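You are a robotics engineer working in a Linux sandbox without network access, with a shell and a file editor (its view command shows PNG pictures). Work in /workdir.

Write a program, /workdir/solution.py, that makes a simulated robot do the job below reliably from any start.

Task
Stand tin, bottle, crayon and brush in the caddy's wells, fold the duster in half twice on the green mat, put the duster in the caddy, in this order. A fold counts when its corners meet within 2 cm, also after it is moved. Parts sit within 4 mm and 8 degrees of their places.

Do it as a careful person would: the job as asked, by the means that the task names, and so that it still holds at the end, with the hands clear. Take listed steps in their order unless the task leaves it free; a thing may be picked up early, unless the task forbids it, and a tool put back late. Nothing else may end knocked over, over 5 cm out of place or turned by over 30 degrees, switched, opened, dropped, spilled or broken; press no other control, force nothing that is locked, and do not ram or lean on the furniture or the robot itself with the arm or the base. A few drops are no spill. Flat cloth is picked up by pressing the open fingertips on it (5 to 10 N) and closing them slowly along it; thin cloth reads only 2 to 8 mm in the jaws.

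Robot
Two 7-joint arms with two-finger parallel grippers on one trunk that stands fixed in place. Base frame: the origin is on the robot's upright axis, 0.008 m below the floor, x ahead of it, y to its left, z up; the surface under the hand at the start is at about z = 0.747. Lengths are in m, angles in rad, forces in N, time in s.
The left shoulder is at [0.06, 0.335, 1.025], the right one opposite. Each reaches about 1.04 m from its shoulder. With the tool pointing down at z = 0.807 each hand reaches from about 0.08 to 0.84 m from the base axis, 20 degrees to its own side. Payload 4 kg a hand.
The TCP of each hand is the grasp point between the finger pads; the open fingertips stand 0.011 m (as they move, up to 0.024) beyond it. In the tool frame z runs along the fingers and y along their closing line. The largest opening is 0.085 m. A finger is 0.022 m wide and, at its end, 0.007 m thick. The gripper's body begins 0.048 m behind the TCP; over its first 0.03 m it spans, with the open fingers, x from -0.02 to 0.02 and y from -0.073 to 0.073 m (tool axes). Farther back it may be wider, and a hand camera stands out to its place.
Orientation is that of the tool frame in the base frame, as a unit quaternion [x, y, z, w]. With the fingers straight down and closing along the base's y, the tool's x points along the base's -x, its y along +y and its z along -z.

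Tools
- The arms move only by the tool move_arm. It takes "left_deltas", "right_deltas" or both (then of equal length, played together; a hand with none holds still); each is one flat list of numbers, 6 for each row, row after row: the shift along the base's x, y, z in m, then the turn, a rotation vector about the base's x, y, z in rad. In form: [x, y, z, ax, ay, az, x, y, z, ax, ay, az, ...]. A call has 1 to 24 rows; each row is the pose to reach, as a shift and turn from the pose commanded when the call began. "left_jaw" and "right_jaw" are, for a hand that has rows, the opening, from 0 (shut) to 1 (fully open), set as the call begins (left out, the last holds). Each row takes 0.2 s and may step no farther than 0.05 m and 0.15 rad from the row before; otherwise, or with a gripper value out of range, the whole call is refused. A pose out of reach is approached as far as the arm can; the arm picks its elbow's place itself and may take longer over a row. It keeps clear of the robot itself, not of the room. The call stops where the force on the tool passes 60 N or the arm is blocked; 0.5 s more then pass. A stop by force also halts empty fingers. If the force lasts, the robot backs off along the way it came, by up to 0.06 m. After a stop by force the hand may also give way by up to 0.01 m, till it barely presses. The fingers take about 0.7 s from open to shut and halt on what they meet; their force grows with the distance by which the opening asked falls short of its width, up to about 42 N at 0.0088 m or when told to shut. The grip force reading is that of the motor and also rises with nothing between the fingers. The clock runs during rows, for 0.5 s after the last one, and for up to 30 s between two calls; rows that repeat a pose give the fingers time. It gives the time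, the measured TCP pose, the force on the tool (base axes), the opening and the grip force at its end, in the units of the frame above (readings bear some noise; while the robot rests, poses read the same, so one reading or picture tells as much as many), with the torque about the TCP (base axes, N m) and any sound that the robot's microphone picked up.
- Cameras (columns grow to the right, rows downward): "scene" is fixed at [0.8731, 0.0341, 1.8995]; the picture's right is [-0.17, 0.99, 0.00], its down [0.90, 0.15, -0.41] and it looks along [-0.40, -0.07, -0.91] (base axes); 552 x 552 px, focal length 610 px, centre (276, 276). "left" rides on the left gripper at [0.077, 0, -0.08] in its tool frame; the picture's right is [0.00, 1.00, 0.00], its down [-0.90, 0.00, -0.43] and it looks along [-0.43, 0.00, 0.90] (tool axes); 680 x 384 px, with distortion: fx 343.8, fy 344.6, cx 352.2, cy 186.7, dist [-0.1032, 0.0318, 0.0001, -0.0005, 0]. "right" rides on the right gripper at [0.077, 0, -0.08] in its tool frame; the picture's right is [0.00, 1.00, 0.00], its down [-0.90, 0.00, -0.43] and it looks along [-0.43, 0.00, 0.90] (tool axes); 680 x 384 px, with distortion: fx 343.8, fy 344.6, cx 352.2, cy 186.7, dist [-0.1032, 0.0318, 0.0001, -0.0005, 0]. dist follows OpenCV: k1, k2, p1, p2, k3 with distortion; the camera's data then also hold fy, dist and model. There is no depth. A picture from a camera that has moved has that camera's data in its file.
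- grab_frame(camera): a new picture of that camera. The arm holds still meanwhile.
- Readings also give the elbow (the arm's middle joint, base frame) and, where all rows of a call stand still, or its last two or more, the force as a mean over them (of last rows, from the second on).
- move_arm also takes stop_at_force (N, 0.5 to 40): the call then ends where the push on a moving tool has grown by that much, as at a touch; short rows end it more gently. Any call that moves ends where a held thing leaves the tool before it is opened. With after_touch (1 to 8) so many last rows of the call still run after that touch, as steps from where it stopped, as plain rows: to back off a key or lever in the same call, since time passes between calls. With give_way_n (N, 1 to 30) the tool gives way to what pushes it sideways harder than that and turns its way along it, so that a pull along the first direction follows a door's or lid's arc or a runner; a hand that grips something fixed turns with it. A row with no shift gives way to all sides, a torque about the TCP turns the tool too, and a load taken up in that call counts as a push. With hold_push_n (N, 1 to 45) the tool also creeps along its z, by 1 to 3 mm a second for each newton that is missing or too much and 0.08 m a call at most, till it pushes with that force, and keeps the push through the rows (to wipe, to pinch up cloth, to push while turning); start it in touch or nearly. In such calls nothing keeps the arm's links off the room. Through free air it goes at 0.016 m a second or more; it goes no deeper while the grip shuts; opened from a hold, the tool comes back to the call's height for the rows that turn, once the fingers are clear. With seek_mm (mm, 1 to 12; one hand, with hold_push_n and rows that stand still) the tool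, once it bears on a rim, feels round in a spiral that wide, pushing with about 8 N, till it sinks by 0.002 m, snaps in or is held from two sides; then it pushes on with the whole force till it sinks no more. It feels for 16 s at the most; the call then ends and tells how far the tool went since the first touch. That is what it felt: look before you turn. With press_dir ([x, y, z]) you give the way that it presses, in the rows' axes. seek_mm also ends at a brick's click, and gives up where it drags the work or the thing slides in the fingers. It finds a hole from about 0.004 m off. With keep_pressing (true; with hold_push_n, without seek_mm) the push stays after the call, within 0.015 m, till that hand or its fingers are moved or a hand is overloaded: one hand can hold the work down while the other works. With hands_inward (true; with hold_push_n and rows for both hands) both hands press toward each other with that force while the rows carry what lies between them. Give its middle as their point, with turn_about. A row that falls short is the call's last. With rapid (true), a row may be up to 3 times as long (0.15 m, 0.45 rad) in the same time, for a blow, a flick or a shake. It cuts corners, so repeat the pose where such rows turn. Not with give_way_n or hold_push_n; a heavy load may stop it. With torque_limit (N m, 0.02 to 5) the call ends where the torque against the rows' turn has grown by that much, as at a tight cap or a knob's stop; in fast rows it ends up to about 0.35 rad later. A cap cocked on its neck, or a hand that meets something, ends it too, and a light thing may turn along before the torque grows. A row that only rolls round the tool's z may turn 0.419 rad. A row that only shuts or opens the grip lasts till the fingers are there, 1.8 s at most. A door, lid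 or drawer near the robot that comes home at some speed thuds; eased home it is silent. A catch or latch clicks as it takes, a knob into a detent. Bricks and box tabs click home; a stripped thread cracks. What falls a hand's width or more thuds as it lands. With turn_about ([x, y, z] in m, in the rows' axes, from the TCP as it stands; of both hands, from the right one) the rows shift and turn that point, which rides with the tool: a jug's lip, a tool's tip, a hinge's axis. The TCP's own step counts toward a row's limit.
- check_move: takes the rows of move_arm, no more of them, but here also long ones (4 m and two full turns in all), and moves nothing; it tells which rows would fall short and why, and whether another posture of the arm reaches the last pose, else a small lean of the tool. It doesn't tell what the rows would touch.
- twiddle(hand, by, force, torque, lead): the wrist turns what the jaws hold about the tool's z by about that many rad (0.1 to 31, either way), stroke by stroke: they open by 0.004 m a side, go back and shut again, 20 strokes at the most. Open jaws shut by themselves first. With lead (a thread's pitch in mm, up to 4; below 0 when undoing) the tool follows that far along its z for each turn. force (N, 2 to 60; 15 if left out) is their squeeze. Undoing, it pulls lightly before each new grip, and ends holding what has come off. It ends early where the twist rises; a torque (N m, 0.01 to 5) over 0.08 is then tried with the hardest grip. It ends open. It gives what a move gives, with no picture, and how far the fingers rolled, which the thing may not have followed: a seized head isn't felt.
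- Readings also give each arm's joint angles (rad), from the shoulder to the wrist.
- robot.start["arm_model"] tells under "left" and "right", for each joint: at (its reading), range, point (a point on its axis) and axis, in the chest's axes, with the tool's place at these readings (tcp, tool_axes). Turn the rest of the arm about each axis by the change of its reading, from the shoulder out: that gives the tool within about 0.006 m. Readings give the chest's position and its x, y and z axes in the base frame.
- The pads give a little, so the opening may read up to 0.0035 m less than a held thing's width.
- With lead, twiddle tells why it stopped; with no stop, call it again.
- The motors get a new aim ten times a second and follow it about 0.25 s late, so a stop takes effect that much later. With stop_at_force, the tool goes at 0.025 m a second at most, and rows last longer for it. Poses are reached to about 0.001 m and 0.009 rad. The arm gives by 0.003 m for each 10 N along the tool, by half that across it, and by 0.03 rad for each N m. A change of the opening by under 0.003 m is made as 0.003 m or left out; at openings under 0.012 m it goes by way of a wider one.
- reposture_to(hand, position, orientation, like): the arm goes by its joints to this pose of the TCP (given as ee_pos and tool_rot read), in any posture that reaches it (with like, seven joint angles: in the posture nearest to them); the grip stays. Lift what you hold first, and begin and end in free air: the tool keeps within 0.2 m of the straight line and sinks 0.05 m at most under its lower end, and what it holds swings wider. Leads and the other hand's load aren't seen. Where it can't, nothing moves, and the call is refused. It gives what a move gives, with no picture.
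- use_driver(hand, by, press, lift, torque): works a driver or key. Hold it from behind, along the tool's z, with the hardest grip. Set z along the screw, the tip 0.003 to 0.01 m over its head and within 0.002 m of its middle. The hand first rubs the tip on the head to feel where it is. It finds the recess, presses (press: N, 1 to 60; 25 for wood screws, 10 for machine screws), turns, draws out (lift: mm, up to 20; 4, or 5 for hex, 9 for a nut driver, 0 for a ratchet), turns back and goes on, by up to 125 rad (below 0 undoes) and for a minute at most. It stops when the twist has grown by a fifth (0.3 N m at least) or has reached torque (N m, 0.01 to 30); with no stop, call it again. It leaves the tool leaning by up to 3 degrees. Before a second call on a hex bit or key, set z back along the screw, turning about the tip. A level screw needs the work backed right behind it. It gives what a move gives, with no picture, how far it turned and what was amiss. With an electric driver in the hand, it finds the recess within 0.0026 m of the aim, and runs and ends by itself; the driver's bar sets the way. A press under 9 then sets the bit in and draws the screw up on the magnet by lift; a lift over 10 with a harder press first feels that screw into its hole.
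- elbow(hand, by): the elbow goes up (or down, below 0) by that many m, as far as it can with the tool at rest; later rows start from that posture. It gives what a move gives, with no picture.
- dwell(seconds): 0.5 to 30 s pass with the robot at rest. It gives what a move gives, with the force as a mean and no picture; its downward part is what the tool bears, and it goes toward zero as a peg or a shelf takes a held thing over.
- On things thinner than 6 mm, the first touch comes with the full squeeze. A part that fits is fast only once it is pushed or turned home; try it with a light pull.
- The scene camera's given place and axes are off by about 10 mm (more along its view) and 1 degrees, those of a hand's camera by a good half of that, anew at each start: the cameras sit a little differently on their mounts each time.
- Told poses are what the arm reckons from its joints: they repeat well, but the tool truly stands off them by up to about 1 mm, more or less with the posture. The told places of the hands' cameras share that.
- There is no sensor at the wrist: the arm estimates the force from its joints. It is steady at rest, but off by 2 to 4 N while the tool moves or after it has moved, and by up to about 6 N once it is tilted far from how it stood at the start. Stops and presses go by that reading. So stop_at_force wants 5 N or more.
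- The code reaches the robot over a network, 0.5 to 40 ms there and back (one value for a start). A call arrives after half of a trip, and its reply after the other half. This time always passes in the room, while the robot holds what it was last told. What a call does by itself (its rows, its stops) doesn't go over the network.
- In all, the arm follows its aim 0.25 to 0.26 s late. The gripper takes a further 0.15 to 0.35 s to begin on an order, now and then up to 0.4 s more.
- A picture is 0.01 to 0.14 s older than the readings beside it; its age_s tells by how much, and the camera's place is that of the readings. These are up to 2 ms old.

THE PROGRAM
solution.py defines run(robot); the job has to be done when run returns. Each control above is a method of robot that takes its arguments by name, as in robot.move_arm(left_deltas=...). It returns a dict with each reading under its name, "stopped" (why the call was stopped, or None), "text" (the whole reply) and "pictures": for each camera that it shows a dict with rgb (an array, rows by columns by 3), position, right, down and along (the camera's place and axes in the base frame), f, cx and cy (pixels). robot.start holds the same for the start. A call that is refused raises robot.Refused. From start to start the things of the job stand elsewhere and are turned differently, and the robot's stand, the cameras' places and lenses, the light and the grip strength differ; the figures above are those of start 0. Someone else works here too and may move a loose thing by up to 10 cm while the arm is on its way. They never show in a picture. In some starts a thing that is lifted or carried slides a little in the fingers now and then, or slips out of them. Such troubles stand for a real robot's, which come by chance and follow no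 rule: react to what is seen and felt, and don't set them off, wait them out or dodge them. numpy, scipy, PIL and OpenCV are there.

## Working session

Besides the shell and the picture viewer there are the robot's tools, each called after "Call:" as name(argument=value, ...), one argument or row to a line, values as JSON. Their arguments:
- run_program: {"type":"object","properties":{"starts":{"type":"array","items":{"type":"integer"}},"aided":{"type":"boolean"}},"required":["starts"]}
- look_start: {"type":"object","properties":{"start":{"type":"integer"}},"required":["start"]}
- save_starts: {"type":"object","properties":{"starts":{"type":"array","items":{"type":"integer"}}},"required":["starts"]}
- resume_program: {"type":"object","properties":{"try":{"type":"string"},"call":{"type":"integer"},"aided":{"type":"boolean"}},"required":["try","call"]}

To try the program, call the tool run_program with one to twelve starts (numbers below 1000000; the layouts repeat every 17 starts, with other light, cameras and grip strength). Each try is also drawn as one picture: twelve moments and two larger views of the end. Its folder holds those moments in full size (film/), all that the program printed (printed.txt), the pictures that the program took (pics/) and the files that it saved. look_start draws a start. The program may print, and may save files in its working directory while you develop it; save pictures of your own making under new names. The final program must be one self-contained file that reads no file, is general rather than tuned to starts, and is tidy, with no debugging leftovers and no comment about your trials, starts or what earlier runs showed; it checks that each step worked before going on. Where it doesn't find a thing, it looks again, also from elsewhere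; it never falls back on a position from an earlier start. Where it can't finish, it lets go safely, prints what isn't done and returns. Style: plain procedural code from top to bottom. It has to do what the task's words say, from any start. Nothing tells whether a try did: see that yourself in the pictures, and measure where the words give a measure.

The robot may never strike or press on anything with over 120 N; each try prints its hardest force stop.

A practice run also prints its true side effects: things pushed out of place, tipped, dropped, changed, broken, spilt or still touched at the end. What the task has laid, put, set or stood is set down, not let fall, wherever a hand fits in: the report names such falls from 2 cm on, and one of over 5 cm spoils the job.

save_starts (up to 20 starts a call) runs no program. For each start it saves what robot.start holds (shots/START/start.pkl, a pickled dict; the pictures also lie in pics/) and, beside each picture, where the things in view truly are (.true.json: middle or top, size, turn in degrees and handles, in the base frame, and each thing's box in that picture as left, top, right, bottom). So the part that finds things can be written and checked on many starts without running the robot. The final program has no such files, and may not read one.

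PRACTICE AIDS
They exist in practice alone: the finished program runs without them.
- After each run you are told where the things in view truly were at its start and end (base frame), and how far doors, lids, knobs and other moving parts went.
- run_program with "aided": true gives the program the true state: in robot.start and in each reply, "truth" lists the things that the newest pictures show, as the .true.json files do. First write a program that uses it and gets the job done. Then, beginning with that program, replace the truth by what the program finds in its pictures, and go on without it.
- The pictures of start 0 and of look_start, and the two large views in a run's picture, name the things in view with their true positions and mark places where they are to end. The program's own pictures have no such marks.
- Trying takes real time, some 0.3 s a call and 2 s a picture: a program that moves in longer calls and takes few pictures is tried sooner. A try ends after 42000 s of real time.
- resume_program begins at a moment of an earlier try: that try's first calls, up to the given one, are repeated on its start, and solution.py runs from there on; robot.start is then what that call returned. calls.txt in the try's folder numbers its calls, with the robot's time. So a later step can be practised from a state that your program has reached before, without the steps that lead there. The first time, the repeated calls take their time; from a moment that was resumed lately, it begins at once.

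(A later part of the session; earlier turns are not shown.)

View /workdir/dev/t.png

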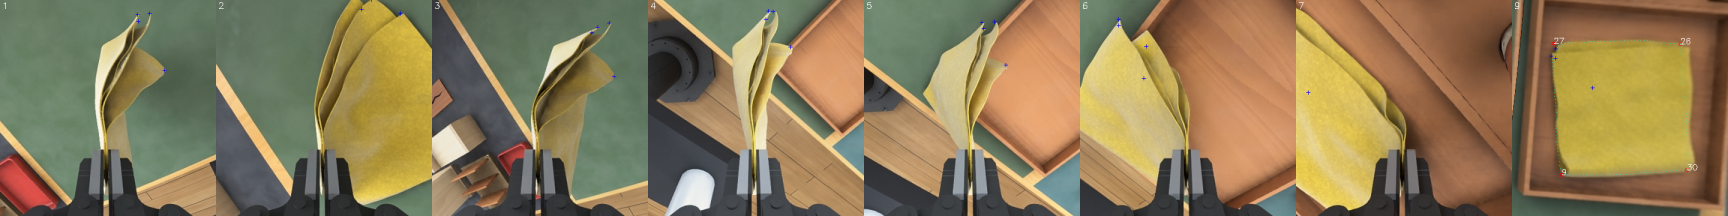

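```bash
cd /workdir; wc -l dev/[a-h]_*.py dev/z_run.py dev/x_dbg.py; cat dev/a_motion.py dev/b_vision.py
```

```text
   271 dev/a_motion.py
   280 dev/b_vision.py
   197 dev/c_things.py
   409 dev/d_stand.py
   106 dev/e_sight.py
   164 dev/f_cloth.py
   139 dev/g_air.py
   115 dev/g_spread.py
   255 dev/h_fold.py
    35 dev/z_run.py
   107 dev/x_dbg.py
  2078 total
import cv2
import numpy as np
from scipy import ndimage
from scipy.optimize import least_squares
from scipy.spatial.transform import Rotation

HANDS = ("left", "right")
SHOULDER = {"left": np.array([0.06, 0.335, 1.025]), "right": np.array([0.06, -0.335, 1.025])}
SENSE = {"left": -1.0, "right": 1.0}
UP = np.array([0.0, 0.0, 1.0])
JAW = 0.085
UPPER_ARM, FOREARM, WRIST_BACK = 0.4208, 0.3143, 0.3095

TABLE_GUESS = 0.745
MAT_HALF = np.array([0.338, 0.42])
CADDY_HALF = np.array([0.114, 0.147])
CADDY_TOP, WELL_FLOOR, TRAY_FLOOR = 0.026, 0.012, 0.005
TRAY, TRAY_HALF = np.array([0.0, -0.033, 0.0]), 0.108
WELL_ROW = 0.114
SIDE = 0.314
PINCH, INSET = 0.034, 0.031
SCOOP, STOOP, LEVEL = 0.75, 0.9, 1.55
HANG = 0.66
ROUNDS = 40
PRESS = dict(hold_push_n=7, press_dir=[0, 0, -1])

# well: its place along the caddy's row; rim: that well's outline; core: half the rectangle that the
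# profile is swept round; profile: (height, radius, colour of the band that begins there), from the foot up.
THINGS = {
    "tin": dict(well=-0.0797, rim=(0, 0, 0.025), core=(0, 0), profile=[
        (0, 0.0224, "metal"), (0.003, 0.0241, "yellow"), (0.0178, 0.0239, "metal"), (0.0285, 0.0238, "metal")]),
    "bottle": dict(well=-0.0177, rim=(0, 0, 0.018), core=(0, 0), profile=[
        (0, 0.0168, "brown"), (0.0174, 0.0173, "white"), (0.0438, 0.0172, "brown"), (0.052, 0.0166, "brown"),
        (0.062, 0.0075, "brown"), (0.066, 0.010, "black"), (0.078, 0.010, "grey")]),
    "crayon": dict(well=0.0343, rim=(0, 0, 0.010), core=(0, 0), profile=[
        (0, 0.009, "orange"), (0.0169, 0.0093, "white"), (0.0414, 0.0092, "orange"), (0.057, 0.009, "orange"), (0.066, 0.0036, "orange")]),
    "brush": dict(well=0.0903, rim=(0.013, 0.026, 0), core=(0.022, 0.009), profile=[
        (0, 0.0006, "black"), (0.0173, 0.003, "tan"), (0.032, 0.003, "tan")]),
}

S = {}


def unit(v):
    v = np.asarray(v, float)
    return v / (np.linalg.norm(v, axis=-1, keepdims=True) + 1e-12)


def heading(angle):
    return np.array([np.cos(angle), np.sin(angle), 0.0])


def bearing(v):
    return float(np.arctan2(v[1], v[0]))


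def wrap(angle, period=2 * np.pi):
    return (angle + period / 2) % period - period / 2


def turn(vector):
    return Rotation.from_rotvec(vector).as_matrix()


def at_height(point, height):
    return np.array([point[0], point[1], S["table"] + height])


def tool_axes(yaw, lean=0.0, roll=0.0):
    """Tool pointing down with its camera on the side `yaw`; `lean` swings the fingertips to that side."""
    return turn([0, 0, yaw]) @ turn([0, -lean, 0]) @ turn([roll, 0, 0]) @ np.diag([1.0, -1.0, -1.0])


def tip_reach(width):
    """How far the fingertips stand beyond the TCP at this opening."""
    return np.sqrt(0.0575 ** 2 - (width / 2 - 0.0055) ** 2) - 0.033


def tool_pose(hand):
    return np.array(S["now"][hand + "_ee_pos"]), Rotation.from_quat(S["now"][hand + "_tool_rot"]).as_matrix()


def opening(hand):
    return S["now"][hand + "_gripper_width"]


def split_turn(axes):
    """The yaw of the tool and the swing that takes it out of the vertical."""
    swing = np.cross(-UP, axes[:, 2])
    swing = unit(swing) * np.arctan2(np.linalg.norm(swing), -axes[2, 2])
    return bearing(turn(-swing) @ axes[:, 0]), swing


def wrist_yaw(hand):
    """The tool's yaw, counted on through the turns that the last joint has made."""
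    yaw = split_turn(tool_pose(hand)[1])[0]
    joints = S["now"][hand + "_joint angles"]
    rough = bearing(tool_pose(hand)[0] - SHOULDER[hand]) + SENSE[hand] * (joints[6] + 0.25)
    return rough + wrap(yaw - rough)


def is_at(hand, place, axes):
    now, held = tool_pose(hand)
    return np.linalg.norm(now - place) < 0.008 and np.abs(held - axes).max() < 0.05


def waymarks(hand, path):
    """The hand's pose and those of the path as (x, y, z, yaw, swing), the yaw taking the way round that the wrist allows."""
    place, axes = tool_pose(hand)
    marks = [np.r_[place, wrist_yaw(hand), split_turn(axes)[1]]]
    for place, axes in path:
        yaw, swing = split_turn(axes)
        middle = bearing(place - SHOULDER[hand]) + SENSE[hand] * 0.25
        change = wrap(yaw - marks[-1][3])
        marks.append(np.r_[place, marks[-1][3] + change if abs(change) < 0.3 else middle + wrap(yaw - middle), swing])
    return marks


def pose_at(mark):
    return mark[:3], turn(mark[4:]) @ tool_axes(mark[3])


def move(speed=0.2, jaws=None, wait=0, **named):
    """Take each named hand through its list of (position, axes); other names go to move_arm as they are.

    Tells whether the hands got there."""
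    paths = {hand: named.pop(hand) for hand in HANDS if hand in named}
    begin = {hand: tool_pose(hand) for hand in paths}
    keys = {hand: waymarks(hand, path) for hand, path in paths.items()}
    rows = {hand: [] for hand in paths}
    for leg in range(len(next(iter(paths.values())))):
        steps = {hand: keys[hand][leg + 1] - keys[hand][leg] for hand in paths}
        count = max(max(np.linalg.norm(d[:3]) / (0.2 * speed), (abs(d[3]) + np.linalg.norm(d[4:])) / 0.14) for d in steps.values())
        count = max(1, int(np.ceil(count)))
        for hand in paths:
            rows[hand] += [keys[hand][leg] + steps[hand] * i / count for i in range(1, count + 1)]
    for hand in paths:
        rows[hand] += [keys[hand][-1]] * wait
        rows[hand] = [pose_at(mark) for mark in rows[hand]]
    for first in range(0, len(rows[hand]), 24):
        call = dict(named)
        for hand in paths:
            part = rows[hand][first:first + 24]
            call[hand + "_deltas"] = [float(v) for place, axes in part for v in
                                      np.r_[place - begin[hand][0], Rotation.from_matrix(axes @ begin[hand][1].T).as_rotvec()]]
            begin[hand] = part[-1]
            if jaws and hand in jaws:
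                call[hand + "_jaw"] = float(np.clip(jaws[hand] / JAW, 0, 1))
        S["now"] = S["robot"].move_arm(**call)
        trace(paths)  # DBG
        pressing = "hold_push_n" in named
        if S["now"]["stopped"] or not (pressing or all(is_at(hand, *begin[hand]) for hand in paths)):
            [say('  !stop' if S["now"]["stopped"] else '  !short %s' % begin[hand][0].round(3), hand) for hand in paths if (sys._getframe(1).f_code.co_name != 'pinch' if not S["now"]["stopped"] else 'as was asked' not in S["now"]["stopped"])]  # DBG
            return False
    return True


def go(hand, place, axes, width=None, **options):
    return move(jaws=None if width is None else {hand: width}, **{hand: [(place, axes)]}, **options)


def shift(hand, by, **options):
    place, axes = tool_pose(hand)
    return go(hand, place + by, axes, **options)


def set_jaw(hand, width, wait=4, **options):
    return shift(hand, 0.0, width=width, wait=wait, **options)


def arm_angles(hand, place, axes):
    """The elbow's bend and the wrist's roll, bend and twist at this tool pose, with the elbow up."""
    to_wrist = place - WRIST_BACK * axes[:, 2] - SHOULDER[hand]
    length, out = np.linalg.norm(to_wrist), bearing(to_wrist)
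    elbow = np.arccos(np.clip((length ** 2 - UPPER_ARM ** 2 - FOREARM ** 2) / (2 * UPPER_ARM * FOREARM), -1, 1))
    slope = np.arcsin(to_wrist[2] / length) - np.arcsin(UPPER_ARM * np.sin(elbow) / length)
    forearm, side = np.cos(slope) * heading(out) + np.sin(slope) * UP, heading(out + np.pi / 2)
    hinge = unit(np.cross(forearm, axes[:, 2]))
    return (elbow, np.arctan2(np.cross(side, hinge) @ forearm, side @ hinge), np.arccos(forearm @ axes[:, 2]),
            np.arctan2(axes[:, 0] @ hinge, axes[:, 0] @ np.cross(axes[:, 2], hinge)))


def in_reach(hand, place, axes):
    """Whether the arm gets there with its elbow bent and its wrist bent down, off the stops."""
    elbow, roll, bend, _ = arm_angles(hand, place, axes)
    return 0.47 < elbow < 2.3 and abs(roll) < 1.7 and 0.25 < bend < 1.8


def outward(hand, place, lean):
    """The swing that leans the fingertips away from this hand's shoulder."""
    return turn(lean * np.cross(heading(bearing(place - SHOULDER[hand])), UP))


def reaching(hand, place, axes):
    """These axes, leaned outward or inward as little as lets the arm reach the place."""
    leaned = [outward(hand, place, lean) @ axes for lean in sorted(np.arange(-8, 18) * 0.05, key=abs)]
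    return next((each for each in leaned if in_reach(hand, place, each)), axes)


def viewpoint(hand, target, distance, yaw=None, lean=0.0):
    """A tool pose from which the hand's camera sees the target clear of the fingers."""
    yaw = bearing(target - SHOULDER[hand]) if yaw is None else yaw
    for more in sorted(np.arange(-6, 18) * 0.05, key=lambda each: abs(each - lean) + (each > 0.84)):
        axes = outward(hand, target, more) @ tool_axes(yaw)
        place = target - axes @ (np.array([0.077, 0, -0.08]) + distance * unit([-0.33, 0, 0.944]))
        place[2] = max(place[2], S["table"] + 0.135)
        if in_reach(hand, place, axes):
            break
    return place, axes


def is_cramped(hand):
    """Whether the arm has drifted into a posture with its elbow down or its wrist bent over."""
    joints = S["now"][hand + "_joint angles"]
    return joints[5] < 0.1 or max(abs(joints[2]), abs(joints[4])) > 1.9


def reposture(hand, place, axes, like=None):
    """Go to a pose by the joints, into the posture nearest to `like`, else into that with the elbow up and the wrist bent down."""
    out = bearing(place - SHOULDER[hand])
    like = like or [SENSE[hand] * out, 0.8, 0.0, 1.2, 0.0, 1.1, SENSE[hand] * wrap(split_turn(axes)[0] - out) - 0.25]
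    try:
        S["now"] = S["robot"].reposture_to(hand=hand, position=place.tolist(), like=like,
                                           orientation=Rotation.from_matrix(axes).as_quat().tolist())
        say('  !reposture', hand); trace([hand])  # DBG
    except S["robot"].Refused:
        print('  !reposture refused', sys.exc_info()[1])  # DBG
        pass


def travel(hand, place, axes, width=None):
    """Take an empty hand to a pose by a way over all that stands on the mat."""
    now, held = tool_pose(hand)
    clear = S["table"] + 0.135
    if now[2] < clear - 0.005:
        go(hand, at_height(now, 0.135), reaching(hand, at_height(now, 0.135), held))
    over = np.array([place[0], place[1], max(place[2], clear)])
    if is_cramped(hand) or not go(hand, over, axes, width, speed=0.24, wait=1) and not S["now"]["stopped"]:
        reposture(hand, over + 0.04 * UP, axes)
        return go(hand, place, axes, width, wait=1)
    return is_at(hand, place, axes) or go(hand, place, axes, wait=1)


def travel_both(poses, width):
    """Take both empty hands to their poses at once, so that neither stands in the other's way."""
    low = {hand: at_height(tool_pose(hand)[0], 0.135) for hand in HANDS if tool_pose(hand)[0][2] < S["table"] + 0.13}
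    if low:
        move(**{hand: [(place, reaching(hand, place, tool_pose(hand)[1]))] for hand, place in low.items()})
    if any(map(is_cramped, HANDS)) or not move(speed=0.24, jaws={hand: width for hand in HANDS}, wait=1, **{hand: [poses[hand]] for hand in HANDS}):
        park("left")
        for hand in HANDS[::-1]:
            travel(hand, *poses[hand], width)


def settle(hand, place, axes):
    """Bring the hand to a pose close by as exactly as it reads."""
    for _ in range(3):
        go(hand, place, axes, speed=0.08, wait=2)
        if np.linalg.norm((tool_pose(hand)[0] - place)[:2]) < 0.0004:
            break


def park(hand):
    """Put a hand out of the other's way."""
    place, axes = at_height([0.30, -0.56 * SENSE[hand]], 0.32), tool_axes(0.0)
    if not is_at(hand, place, axes):
        travel(hand, place, axes, JAW)


def other_hand(hand):
    return HANDS[hand == "left"]


# ---------------------------------------------------------------- pictures

def look(camera):
    """A new picture, with the pose of the hand that took it."""
    reply = S["robot"].grab_frame(camera=camera)
    view = dict(reply["pictures"][camera], camera=camera)
    view["hands"] = {hand: tool_pose(hand) + (opening(hand),) for hand in HANDS}
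    keep(view, reply)  # DBG
    return view


def camera_pose(view):
    """The camera's place and axes (as rows), corrected for how it sits on its mount."""
    mount = S["mount"][view["camera"]]
    axes = np.array([view["right"], view["down"], view["along"]])
    return view["position"] + mount[:3] @ axes, turn(mount[3:]).T @ axes


def lens(view):
    matrix = np.array([[view["f"], 0, view["cx"] - 0.5], [0, view.get("fy", view["f"]), view["cy"] - 0.5], [0, 0, 1]])
    return matrix, np.array(view.get("dist", np.zeros(5)), float)


def project(view, points):
    place, axes = camera_pose(view)
    matrix, (k1, k2, p1, p2, k3) = lens(view)
    local = (np.asarray(points) - place) @ axes.T
    depth = np.maximum(local[..., 2], 0.005)
    x, y = np.clip(local[..., 0] / depth, -3, 3), np.clip(local[..., 1] / depth, -3, 3)
    r = x * x + y * y
    bulge = 1 + r * (k1 + r * (k2 + r * k3))
    return np.stack([matrix[0, 2] + matrix[0, 0] * (x * bulge + 2 * p1 * x * y + p2 * (r + 2 * x * x)),
                     matrix[1, 2] + matrix[1, 1] * (y * bulge + 2 * p2 * x * y + p1 * (r + 2 * y * y))], -1)


def sample(image, pixels):
    """The image's values at these pixels, zero outside it."""
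    grid = np.asarray(pixels, np.float32)
    flat = grid.reshape(-1, 2)
    padded = np.pad(flat, ((0, -len(flat) % 1024), (0, 0))).reshape(-1, 1024, 2)
    values = cv2.remap(np.asarray(image, np.float32), padded, None, cv2.INTER_LINEAR)
    return values.reshape((-1,) + image.shape[2:])[:len(flat)].reshape(grid.shape[:-1] + image.shape[2:])


def finger_parts(width):
    """The gripper as convex pieces, in tool axes."""
    tip, inner = tip_reach(width), width / 2
    levels = [(0.011, inner, inner + 0.008, tip), (0.011, inner, inner + 0.016, tip - 0.016), (0.012, inner, inner + 0.018, tip - 0.036)]
    links = [(0.015, inner, inner + 0.034, tip - 0.036), (0.02, inner, inner + 0.036, tip - 0.045), (0.02, 0.0, 0.073, -0.07), (0.02, 0.0, 0.073, -0.08)]
    return [np.array([[sx * x, side * y, z] for x, y0, y1, z in part for sx in (-1, 1) for y in (y0, y1)])
            for side in (-1, 1) for part in (levels, links)]


def unhidden(view):
    """1 where no gripper stands in the way in this picture."""
    if "unhidden" not in view:
        hidden = np.zeros(view["rgb"].shape[:2], np.uint8)
        for hand, (place, axes, width) in view["hands"].items():
            parts = finger_parts(width)
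            if hand != view["camera"]:
                parts += [np.array([[x, y, z] for x in (-0.045, 0.095) for y in (-0.05, 0.05) for z in (-0.07, -0.36)])]
            for part in parts:
                points = place + part @ axes.T
                if hand == view["camera"] or ((points - view["position"]) @ view["along"]).min() > 0.02:
                    cv2.fillConvexPoly(hidden, cv2.convexHull(project(view, points).astype(np.int32)), 1)
        view["unhidden"] = 1.0 - cv2.dilate(hidden, np.ones((9, 9))).astype(np.float32)
    return view["unhidden"]


def colours(view):
    """Masks of the colours that the mat and the things of the job have."""
    if "colours" not in view:
        rgb = cv2.GaussianBlur(view["rgb"].astype(np.float32) / 255, (0, 0), 0.7)
        hue, sat, value = cv2.split(cv2.cvtColor(rgb, cv2.COLOR_RGB2HSV))
        hue = np.where(hue > 330, hue - 360, hue)
        green = (hue > 80) & (hue < 168) & (sat > 0.1)
        level = np.median(value[green]) if green.sum() > 2000 else 0.5
        view["colours"] = {
            "green": green & (value > 0.3 * level),
            "yellow": (hue > 41) & (hue < 72) & ((sat > 0.45) | (sat > 0.15) & (value > 1.3 * level)),
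            "cloth": (hue > 38) & (hue < 70) & (sat > 0.15),
            "cloth aloft": (hue > 41) & (hue < 70) & (sat > 0.17),
            "tan": np.where(value < 0.99, (hue > 29) & (hue < 46), (hue > 31) & (hue < 58)) & (sat > 0.28) & (value > 0.9 * level),
            "caddy": (hue > 10) & (hue < 33) & (sat > 0.25),
            "brown": (hue > 2) & (hue < 36) & (sat > 0.3) & (value < 1.2 * level),
            "orange": (hue > 5) & (hue < 28) & (sat > 0.35) & (value > 0.85 * level),
            "white": (sat < 0.22) & (value > 1.15 * level) & ~(green & (value < 1.5 * level)) | (sat < 0.1) & (value > 0.9 * level),
            "grey": (sat < 0.35) & ~green,
            "black": (value < 0.9 * level) & (sat < 0.42) & ~green | (value < 0.35 * level)}
        view["colours"]["metal"] = view["colours"]["white"] | view["colours"]["grey"] & (value > 0.8 * level)
    return view["colours"]


def level_grid(centre, half, step, height):
    """A square of points at this height over the mat; rows run along x, columns along y."""
    offsets = np.arange(-half, half, step)
    x, y = np.meshgrid(centre[0] + offsets, centre[1] + offsets, indexing="ij")
    return np.stack([x, y, np.full_like(x, S["table"] + height)], -1)


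def colour_map(views, colour, grid):
    """For each grid point, the share of the views that show it in this colour, and whether any shows it."""
    hits, seen = 0.0, 0.0
    for view in views:
        pixels = project(view, grid)
        hits = hits + sample(colours(view)[colour] * unhidden(view), pixels)
        seen = seen + sample(unhidden(view), pixels)
    return hits / np.maximum(seen, 0.5), seen > 0.5


def largest_patch(mask):
    labels, count = ndimage.label(mask)
    return labels == 1 + np.argmax(np.bincount(labels.ravel())[1:]) if count else np.zeros(mask.shape, bool)


def local(frame, points):
    """Base points in a level frame (x, y, yaw) that lies on the mat."""
    return (np.asarray(points) - at_height(frame, 0)) @ turn([0, 0, frame[2]])


def placed(frame, points):
    """Points of a level frame (x, y, yaw) in the base frame."""
    return at_height(frame, 0) + np.asarray(points, float) @ turn([0, 0, frame[2]]).T


def find_edges(image, pixels, normals, reach, falling=False):
    """The clearest colour step within `reach` pixels along each normal, and its size."""
    offsets = np.arange(-reach - 1.5, reach + 1.51, 0.5)
    across = normals[:, None] * offsets[:, None]
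    along = normals[:, None, ::-1] * [1, -1]
    profile = sum(sample(image, pixels[:, None] + across + k * along) for k in (-1, 0, 1)) / 3
    steps = profile[:, :-4] - profile[:, 4:]
    steps = steps if falling else np.linalg.norm(steps, axis=-1)
    offsets = offsets[2:-2]
    peaks = (steps[:, 1:-1] >= steps[:, :-2]) & (steps[:, 1:-1] >= steps[:, 2:])
    liking = np.sqrt(np.maximum(steps[:, 1:-1], 0)) * peaks * np.exp(-0.5 * (offsets[1:-1] / reach) ** 2)
    best, each = 1 + liking.argmax(1), np.arange(len(pixels))
    before, size, after = steps[each, best - 1], steps[each, best], steps[each, best + 1]
    fine = np.clip(0.25 * (after - before) / np.maximum(2 * size - before - after, 1e-3), -0.25, 0.25)
    return pixels + normals * (offsets[best] + fine)[:, None], size * (liking.max(1) > 0)


def picture_normals(view, points, tangents):
    """Where the points fall in the picture, and the direction to the right of their tangents there."""
    pixels = project(view, points)
    return pixels, unit(project(view, points + 0.0005 * tangents) - pixels)[:, ::-1] * [-1, 1]


# ---------------------------------------------------------------- mat, caddy and cameras

def outline(half_x, half_y, radius, z, spacing):
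    """Points and tangents anticlockwise round a rectangle whose corners are rounded with this radius."""
    points, tangents = [], []
    for quarter, (sx, sy) in enumerate([(1, 1), (-1, 1), (-1, -1), (1, -1)]):
        corner = np.array([sx * half_x, sy * half_y, z])
        count = int(np.ceil(radius * np.pi / 2 / spacing))
        for angle in (quarter + (np.arange(count) + 0.5) / max(count, 1)) * np.pi / 2:
            points.append(corner + radius * heading(angle))
            tangents.append(heading(angle + np.pi / 2))
        length = 2 * (half_y if quarter % 2 else half_x)
        count = int(length / spacing)
        for part in (np.arange(count) + 0.5) / max(count, 1):
            tangents.append(heading((quarter + 2) * np.pi / 2))
            points.append(corner + radius * heading((quarter + 1) * np.pi / 2) + part * length * tangents[-1])
    return np.array(points), np.array(tangents)


def caddy_edges():
    """The edges of the caddy's top face, each with the face on the left of its tangent."""
    points, tangents = outline(*CADDY_HALF, 0, CADDY_TOP, 0.008)
    holes = [(TRAY, outline(TRAY_HALF, TRAY_HALF, 0, CADDY_TOP, 0.008))]
    holes += [([thing["well"], WELL_ROW, 0], outline(*thing["rim"], CADDY_TOP, 0.003)) for thing in THINGS.values()]
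    return (np.vstack([points] + [rim[0] + centre for centre, rim in holes]),
            np.vstack([tangents] + [-rim[1] for _, rim in holes]))


def match_caddy(view, frame, search):
    """The caddy's edges in this picture, sought up to `search` pixels from where the frame puts them."""
    points, tangents = caddy_edges()
    pixels, normals = picture_normals(view, placed(frame, points), tangents @ turn([0, 0, frame[2]]).T)
    red = view["rgb"][..., 0].astype(np.float32)
    soft = cv2.GaussianBlur(red, (0, 0), 1.2)
    slopes = np.dstack(np.gradient(soft)[::-1]) * unhidden(view)[..., None]
    arms = pixels - np.median(pixels, 0)
    steps = np.arange(-search, search + 1, 2.0)
    shifts = np.stack(np.meshgrid(steps, steps), -1).reshape(-1, 1, 2)
    warps = [(0, 0)] if search < 15 else [(grow, twist) for grow in (-0.06, -0.03, 0, 0.03, 0.06) for twist in (-0.015, 0.015)]
    best = -1.0
    for grow, twist in warps:
        warped = pixels + grow * arms + twist * arms[:, ::-1] * [-1, 1]
        scores = np.clip(-(sample(slopes, warped[::2] + shifts) * normals[::2]).sum(-1), 0, 6).sum(1)
        if scores.max() > best:
            best, guess = scores.max(), warped + shifts[scores.argmax()]
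    x, y = np.clip(arms / 200, -3, 3).T
    one, zero = np.ones_like(x), np.zeros_like(x)
    flow = np.array([[one, zero, x, y, zero, zero, x * x, x * y], [zero, one, zero, zero, x, y, x * y, y * y]]).transpose(2, 0, 1)
    lever = (normals[:, :, None] * flow).sum(1)
    for reach in (5, 3, 2, 2):
        seen = (sample(unhidden(view), guess + 4 * normals) > 0.99) & (sample(unhidden(view), guess - 4 * normals) > 0.99)
        found, size = find_edges(red, guess, normals, reach, falling=True)
        errors = ((found - guess) * normals).sum(1)
        weights = seen * (size > 7) / (1 + (3 * errors / reach) ** 2)
        guess = guess + flow @ np.linalg.solve(lever.T @ (weights[:, None] * lever) + 0.1 * np.eye(8), lever.T @ (weights * errors))
    good = seen & (size > 7) & (np.abs(errors) < 1.0)
    return dict(view=view, points=points[good], pixels=found[good], normals=normals[good], share=good.sum() / max(seen.sum(), 60))


def edge_errors(matches, frame):
    return np.concatenate([((project(m["view"], placed(frame, m["points"])) - m["pixels"]) * m["normals"]).sum(1) for m in matches])


def fit_caddy(view, frame, search):
    """The caddy's frame from its edges in this picture, and the share of them that was found."""
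    match = match_caddy(view, frame, search)
    if len(match["points"]) > 20:
        frame = least_squares(lambda f: edge_errors([match], f), frame, loss="soft_l1", x_scale=0.005).x
    return frame, match["share"]


def calibrate(views, frame, felt=None):
    """Work out the cameras' mounts, the mat's height (unless it was felt) and the caddy's frame from these pictures of the caddy."""
    cameras = sorted({view["camera"] for view in views})

    def misfit(values, matches):
        S["table"] = felt or values[3]
        S["mount"].update(zip(cameras, values[4:].reshape(-1, 6)))
        return np.r_[edge_errors(matches, values), values[4:] / np.tile(np.repeat([0.005, 0.009], 3), len(cameras)) * 2]

    values = np.concatenate([frame, [S["table"]]] + [S["mount"][camera] for camera in cameras])
    for search in (36, 16, 4):
        matches = [match for match in (match_caddy(view, values, search) for view in views) if match["share"] > 0.6]
        if len(matches) < 3:
            return None
        values = least_squares(misfit, values, args=(matches,), loss="soft_l1", f_scale=2.0, x_scale=0.005).x
        spread = np.median(np.abs(misfit(values, matches)))
    return values[:3] if spread < 0.6 and len(matches) >= len(views) - 1 else None


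def rough_caddy(views):
    """The caddy's frame, but for a half turn, as that of a patch of its colour and size with green round it."""
    grid = level_grid(S["mat"], 0.6, 0.004, 0.02)
    on_mat = (np.abs(local(S["mat"], grid)[..., :2]) < MAT_HALF + 0.01).all(-1)
    wood = (colour_map(views, "caddy", grid)[0] * on_mat - colour_map(views, "green", grid)[0]).astype(np.float32)
    best = (0.0, None)
    for yaw in np.radians(np.arange(0, 180, 2)):
        out = (np.abs(local([0, 0, yaw], level_grid([0, 0], 0.22, 0.004, 0))[..., :2]) - CADDY_HALF).max(-1)
        pattern = (out < 0) * (0.3 + (out > -0.02)) - (out > 0.004) * (out < 0.024)
        scores = cv2.filter2D(wood, -1, (pattern / np.abs(pattern).sum()).astype(np.float32), borderType=cv2.BORDER_CONSTANT)
        if scores.max() > max(best[0], 0.3):
            best = (scores.max(), np.r_[grid.reshape(-1, 3)[scores.argmax(), :2], yaw])
    return best[1]


def find_caddy(view):
    """The caddy's frame from a picture that shows it whole, or None."""
    rough = rough_caddy([view])
    if rough is None:
        return None
    frame, share = max((fit_caddy(view, rough + [0, 0, half_turn], 20) for half_turn in (0, np.pi)), key=lambda fit: fit[1])
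    return frame if share > 0.5 else None


def find_mat(views):
    """The mat's frame, from its near and its left edge: x points away from the robot."""
    grid = level_grid([0.6, 0.0], 0.9, 0.004, 0.0)
    share, seen = colour_map(views, "green", grid)
    patch = ndimage.binary_fill_holes(largest_patch(ndimage.binary_opening(share > 0.4, np.ones((4, 4)))))
    if patch.sum() < 10000:
        return None
    border = grid[patch & ndimage.binary_dilation(seen & ~patch)]

    def straightness(yaw):
        return sum((np.histogram(line, np.arange(-1.3, 1.3, 0.008))[0] ** 2.0).sum() for line in local([0, 0, yaw], border).T[:2])

    yaw = max(np.radians(np.arange(-44.75, 45, 0.5)), key=straightness)
    spread = local([0, 0, yaw], grid[patch])
    middle = placed([0, 0, yaw], [np.percentile(spread[:, 0], 0.2) + MAT_HALF[0], np.percentile(spread[:, 1], 99.8) - MAT_HALF[1], 0])
    return np.array([middle[0], middle[1], yaw])
```

```bash
cd /workdir; cat dev/e_sight.py dev/f_cloth.py
```

```text
# ---------------------------------------------------------------- seeing the duster

def workplace(near):
    """The frame of a square as large as the duster that lies on the mat, clear of the caddy and close to this place."""
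    rim = local(S["mat"], placed(S["caddy"], outline(*CADDY_HALF, 0, 0, 0.01)[0]))
    ahead, aside, _ = local(S["mat"], near)
    ahead = max(ahead, -MAT_HALF[0] + 0.055 + SIDE / 2)
    aside = np.clip(aside, rim[:, 1].max() + 0.06 + SIDE / 2, MAT_HALF[1] - 0.04 - SIDE / 2)
    return np.r_[placed(S["mat"], [ahead, aside, 0])[:2], S["mat"][2]]


def duster_outline(views, centre, half):
    """The duster's outline as points 2 mm apart, anticlockwise, and for each whether the mat shows beside it."""
    grid = level_grid(centre, half, 0.001, 0.001)
    cloth, seen = True, False
    for view in views:
        pixels = project(view, grid)
        shows = sample(unhidden(view), pixels) > 0.99
        cloth, seen = cloth & ((sample(colours(view)["cloth"], pixels) > 0.6) | ~shows), seen | shows
    seen &= (np.abs(local(S["mat"], grid)[..., :2]) < MAT_HALF - 0.004).all(-1) | (ground(grid) > 0)
    patch = largest_patch(cv2.morphologyEx((cloth & seen).astype(np.uint8), cv2.MORPH_OPEN, np.ones((3, 3))))
    if patch.sum() < 800:
        return np.zeros((0, 3)), np.zeros(0, bool)
    column, row = max(cv2.findContours(patch.astype(np.uint8), cv2.RETR_EXTERNAL, cv2.CHAIN_APPROX_NONE)[0], key=len)[:, 0].T
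    line = ndimage.gaussian_filter1d(grid[row, column], 1.5, axis=0, mode="wrap")
    run = np.cumsum(np.linalg.norm(line - np.roll(line, 1, 0), axis=1))
    picks = np.searchsorted(run, np.arange(0, run[-1], 0.002))
    return line[picks], cv2.erode(seen.astype(np.uint8), np.ones((5, 5)), borderValue=0)[row, column][picks] > 0


def fit_line(points):
    """A point on the line through these points, its direction along them and how far they stray from it."""
    middle = points.mean(0)
    along = np.linalg.svd(points - middle, full_matrices=False)[2][0]
    along = along * np.sign(along @ (points[-1] - points[0]))
    return middle, along, np.cross(points - middle, along)[:, 2].std()


def find_corners(views, line, clear):
    """The pointed places of an outline, each with its tip, its two sides and how much it looks like a flat corner (0 to 1)."""
    if len(line) < 50:
        return []
    back, ahead = unit(np.roll(line, 12, 0) - line), unit(np.roll(line, -12, 0) - line)
    angles = np.arctan2(np.cross(ahead, back)[:, 2], (ahead * back).sum(1)) % (2 * np.pi)
    corners = []
    for i in np.flatnonzero((angles < 2.45) & (angles == ndimage.minimum_filter1d(angles, 21, mode="wrap")) & clear):
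        arms = [np.take(line, i + way * np.arange(3, min(160, len(line) // 2)), axis=0, mode="wrap") for way in (1, -1)]
        (first, along, stray), (second, other, other_stray) = [fit_line(arm[:17]) for arm in arms]
        angle = np.arctan2(np.cross(along, other)[2], along @ other)
        tip = first + along * np.cross(second - first, other)[2] / max(np.sin(angle), 0.1)
        blunt = np.linalg.norm(tip - line[i])
        tip = tip if blunt < 0.008 else line[i]
        lengths = [next((0.002 * n for n in range(10, len(arm), 3) if fit_line(arm[:n])[2] > 0.0007 + 0.000012 * n), 0.002 * len(arm)) for arm in arms]
        wedge = tip + np.array([a * along + b * other for a in np.arange(0.005, 0.055, 0.0025) for b in np.arange(0.005, 0.06 - a, 0.0025)])
        shades = [sample(cv2.GaussianBlur(contrast_image(view), (0, 0), 1.0), project(view, wedge)) for view in views
                  if sample(unhidden(view), project(view, wedge)).min() > 0.99]
        uneven = np.mean([np.linalg.norm(shade.std(0)) for shade in shades]) if shades else 3.0
        height = max(end_height(views, tip, -unit(3 * a + b)) for a, b in ((along, other), (other, along)))
        doubt = np.sum(np.square([(angle - np.pi / 2) / 0.15, max(stray, other_stray) / 0.0012, blunt / 0.008, uneven / 4, height / 0.007]))
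        corners.append(dict(tip=tip, index=i, sides=(along, other), lengths=lengths, angle=angle, inward=unit(along + other), rating=1 / (1 + doubt),
                            pointed=1.05 < angle < 1.85 and blunt < 0.006))
        corners[-1]["info"] = (np.degrees(angle), 1000 * max(stray, other_stray), 1000 * blunt, uneven, 1000 * height)  # DBG
    return corners


def end_height(views, end, out):
    """How high the duster stands where it ends along `out`, from how differently the two cameras see that end."""
    grid = level_grid(end, 0.04, 0.0005, 0.001)
    reaches, slopes = [], []
    for view in views:
        camera = camera_pose(view)[0]
        patch = largest_patch(sample(colours(view)["cloth"], project(view, grid)) > 0.6)
        reaches.append((grid[patch] @ out).max(initial=end @ out))
        slopes.append((end - camera) @ out / (camera[2] - S["table"]))
    return (reaches[0] - reaches[-1]) * (slopes[0] - slopes[-1]) / max((slopes[0] - slopes[-1]) ** 2, 0.1)


def read_duster(views, centre, half):
    line, clear = duster_outline(views, centre, half)
    area = np.cross(line, np.roll(line, -1, 0))[:, 2].sum() / 2
    sight = dict(views=views, line=line, clear=clear, area=area, corners=find_corners(views, line, clear))
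    sketch(sight, centre, half)  # DBG
    return sight


def overlook(hand, centre):
    """The pose from which the hand's camera looks down on this place from the hand's own side."""
    yaw = S["work"][2] - SENSE[hand] * np.pi / 2
    place = at_height(centre, 0.35) + 0.14 * heading(yaw)
    return place, reaching(hand, place, tool_axes(yaw))


def see_duster(centre):
    """Look down on the duster from both sides, with both hands empty."""
    for _ in range(3):
        travel_both({hand: overlook(hand, centre) for hand in HANDS}, JAW)
        sight = read_duster([look(hand) for hand in HANDS], centre, 0.36)
        if sight["area"] > 0.008 and np.linalg.norm((sight["line"].mean(0) - centre)[:2]) < 0.13:
            S["heap"] = np.zeros((0, 3))
            return sight
        if sight["area"] <= 0.008:
            note_duster(survey("left"))
        centre = (sight["line"] if sight["area"] > 0.008 else np.vstack([S["heap"], centre])).mean(0)
    raise RuntimeError("the duster was not found")


# ---------------------------------------------------------------- handling cloth

def tip_pose(spot, height, axes, width=0.0):
    """The tool pose whose fingertips are over the spot, their lowest edge at this height."""
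    dip = np.abs(axes[2, :2]) @ [0.011, 0.007 + width / 2]
    return at_height(spot, height + dip) - tip_reach(width) * axes[:, 2], axes


def reaching_pose(hand, spot, height, axes, width=0.0):
    """As tip_pose, the tool leaning as far as the arm needs."""
    leaned = [outward(hand, spot, lean) @ axes for lean in sorted(np.arange(-10, 20) * 0.05, key=abs)]
    poses = [tip_pose(spot, height, each, width) for each in leaned]
    return next((pose for pose in poses if in_reach(hand, *pose) and in_reach(hand, pose[0] + 0.03 * UP, pose[1])), poses[0])


def standing(hands, by=0.0):
    return {hand: [(tool_pose(hand)[0] + by, tool_pose(hand)[1])] for hand in hands}


def hands_for(first, second):
    """The hands that reach these two places without crossing."""
    return HANDS if bearing(first + [0.2, 0, 0]) > bearing(second + [0.2, 0, 0]) else HANDS[::-1]


def level_pose(hand, spot, height, yaw):
    """A tool pose with this yaw that has both fingertips equally high over the spot, or None."""
    poses = [tip_pose(spot, height, tool_axes(yaw, lean)) for lean in sorted(np.arange(-12, 13) * 0.05, key=abs)]
    return next((pose for pose in poses if in_reach(hand, *pose) and in_reach(hand, pose[0] + 0.04 * UP, pose[1])), None)


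def pinch_axes(hand, spot, ridge, spin=0.0, either_way=True):
    """Tool axes that pinch a ridge with this bearing at the spot, with wrist room to turn it by `spin`; or None."""
    points, choices = obstacles(None), []
    for yaw in [ridge, ridge + np.pi][:1 + either_way]:
        twist = wrap(yaw - bearing(spot - SHOULDER[hand]))
        twist = max(abs(twist), abs(twist + spin))
        pose = level_pose(hand, spot, 0.0, yaw)
        if pose and clearance(*pose, PINCH + 0.012, points) > 0.003:
            choices.append((0.1 * twist + 3 * max(twist - 2.2, 0) + 0.2 * SENSE[hand] * pose[1][1, 0], pose[1]))
    return min(choices, key=lambda choice: choice[0], default=(0, None))[1]


def fingertips(hand):
    place, axes = tool_pose(hand)
    return place + tip_reach(0) * axes[:, 2]


def holds_cloth(hand):
    return 0.0012 < opening(hand) < 0.02


def pinch(grips):
    """Press the open fingertips down at each hand's (spot, axes), close them along the cloth and lift a little.

    A hand that comes up empty tries again with a wider opening. Tells whether all hold the cloth."""
    empty = grips
    for width in PINCH + 0.006 * np.arange(3):
        for height, speed in ((0.03, 0.15), (0.0045, 0.05)):
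            if not move(speed=speed, jaws=dict.fromkeys(empty, width),
                        **{hand: [tip_pose(spot, height + 2 * ground(spot), axes, width)] for hand, (spot, axes) in empty.items()}):
                return False
        places = {hand: tool_pose(hand)[0] for hand in empty}
        for step in [width] + list(np.arange(width - 0.008, 0.012, -0.008)) + [0.0]:
            move(wait=5 if step in (width, 0.0) else 1, jaws=dict.fromkeys(empty, step), **dict(PRESS, hold_push_n=10),
                 **{hand: [(np.r_[places[hand][:2], tool_pose(hand)[0][2]], grips[hand][1])] for hand in empty})
        move(speed=0.05, wait=1, **standing(empty, 0.018 * UP))
        print('   pinched', mm(width), {hand: (grips[hand][0][:2].round(3).tolist(), opening(hand)) for hand in empty})  # DBG
        empty = {hand: grip for hand, grip in grips.items() if not holds_cloth(hand)}
        if not empty:
            return True
    return False


def nip_corner(hand, tip, out, along, depth=0.026):
    """Hold the cloth down with one fingertip, this deep inside a corner, and sweep the corner's tip against it with the other."""
    def pose(width, height):
        axes = turn(0.0025 / (width + 0.007) * np.cross(UP, out)) @ tool_axes(bearing(along))
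        return tip_pose(tip + (width / 2 - depth) * out, height, axes, width)

    width = depth + 0.01
    if not (travel(hand, *pose(width, 0.025), width) and go(hand, *pose(width, 0.004), speed=0.05)):
        return False
    move(wait=5, **PRESS, **standing([hand]))
    for step in list(np.arange(width - 0.006, 0.008, -0.006)) + [0.0]:
        place, axes = pose(max(step, 0.006), 0)
        go(hand, np.r_[place[:2], tool_pose(hand)[0][2]], axes, step, wait=1 if step else 5, **PRESS)
    return holds_cloth(hand)


def release(hands, stroke=np.zeros(3)):
    """Open the fingers a little, stroke the ridge that they held down along `stroke`, and lift them off the cloth."""
    move(jaws=dict.fromkeys(hands, 0.016), wait=4, **standing(hands, 0.003 * UP))
    move(speed=0.08, **{hand: [reaching_pose(hand, fingertips(hand) + part * stroke, height, tool_pose(hand)[1], 0.016)
                               for part, height in ((0.3, 0.008), (1, 0.008), (1, 0.05))] for hand in hands})


def unpinch(hands):
    """Open the fingers and draw them out of the cloth."""
    move(wait=4, jaws=dict.fromkeys(hands, 0.024), **standing(hands, 0.004 * UP))
    move(speed=0.08, **{hand: [(place + 0.035 * UP - 0.06 * axes[:, 2] * [1, 1, 0], axes)] for hand in hands for place, axes in [tool_pose(hand)]})


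def take_cloth(ridges, spin, either_way=True):
    """Pinch up a ridge at each hand's (spot, bearing), with wrist room to turn it by `spin`. Tells whether the hands hold it."""
    grips = {hand: (spot, pinch_axes(hand, spot, ridge, spin, either_way)) for hand, (spot, ridge) in ridges.items()}
    if any(axes is None for _, axes in grips.values()):
        print('   no axes', ridges)  # DBG
        return False
    poses = {hand: reaching_pose(hand, spot, 0.11, axes) for hand, (spot, axes) in grips.items()}
    if len(poses) > 1:
        travel_both(poses, PINCH)
    for hand, pose in poses.items():
        if not is_at(hand, *pose) and not travel(hand, *pose, PINCH):
            return False
        if abs(S["now"][hand + "_joint angles"][2] - 0.1) > 0.25:
            reposture(hand, *pose)
    return pinch(grips)


def carry_cloth(hands, steps, **options):
    """Carry the held cloth through steps of (middle of the grips, height, turn from now, swing). Tells whether the hands held."""
    middle = np.mean([fingertips(hand) for hand in hands], 0)
    paths = {hand: [] for hand in hands}
    for hand in hands:
        for centre, height, spin, swing in steps:
            arm = turn(spin * UP) @ (fingertips(hand) - middle) * [1, 1, 0]
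            out = bearing(centre + arm - SHOULDER[hand])
            axes = turn(swing * np.ones(3)) @ tool_axes(np.clip(wrist_yaw(hand) + spin, out - 2.75, out + 2.75))
            paths[hand].append(reaching_pose(hand, centre + arm, height, axes))
    return move(**paths, **options) and all(map(holds_cloth, hands))


def hang_up(hands, spin, place, height):
    """Lift the pinched cloth to this height over the place, turning it by `spin`. Tells whether the hands held."""
    middle = np.mean([fingertips(hand) for hand in hands], 0)
    steps = [(middle + part * (place - middle), height, part * spin, 0.0) for part in np.linspace(0, 1, 5)]
    return carry_cloth(hands, steps, speed=0.14, wait=4)


def lay_out(hands, spin, end, direction, length, comb=0.0, roll=0.0, floor=0.0, over=0.0):
    """Lift the pinched cloth `over` higher than it needs to hang free, turn it by `spin`, and draw it down along `direction`.

    It hangs by `length`; its lower edge first trails for `comb`, which closes the layers. The middle of the grips comes down
    at `end`, with the fingertips pointing back by `roll`. Tells whether they held."""
    drops = [(end - back * direction, floor + height, 0.0, rolled * roll * np.cross(UP, direction)) for back, height, rolled in (
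        (length + comb + 0.07, length + 0.025, 0), (length + comb + 0.05, length + 0.003, 0), (length + comb + 0.03, length - 0.005, 0),
        (length + 0.025, length - 0.009, 0), (length, length - 0.02, 0), (length / 2, length / 2, 0.5), (0.015, 0.025, 0.9), (0, 0.01, 1))]
    return hang_up(hands, spin, drops[0][0], drops[0][1] + over) and carry_cloth(hands, drops, speed=0.08, wait=1)


def touch_pose(hand, spot, height):
    """The tool pose that has the shut fingertips at this height over the spot, with the camera on the hand's own side."""
    return reaching_pose(hand, spot, height, tool_axes(S["work"][2] - SENSE[hand] * np.pi / 2))


def drag(ways):
    """Press the shut fingertips on the cloth and draw it over the mat; `ways` has a start and an end for each hand."""
    starts = {hand: [touch_pose(hand, way[0], height) for height in (0.05, 0.02, 0.01, 0.004)] for hand, way in ways.items()}
    if move(speed=0.15, jaws=dict.fromkeys(ways, 0.0), **starts):
        move(wait=3, **PRESS, **standing(ways))
        move(speed=0.06, **PRESS, **{hand: [touch_pose(hand, way[1], 0.0015)] for hand, way in ways.items()})
    move(speed=0.12, **standing(ways, 0.045 * UP))
```

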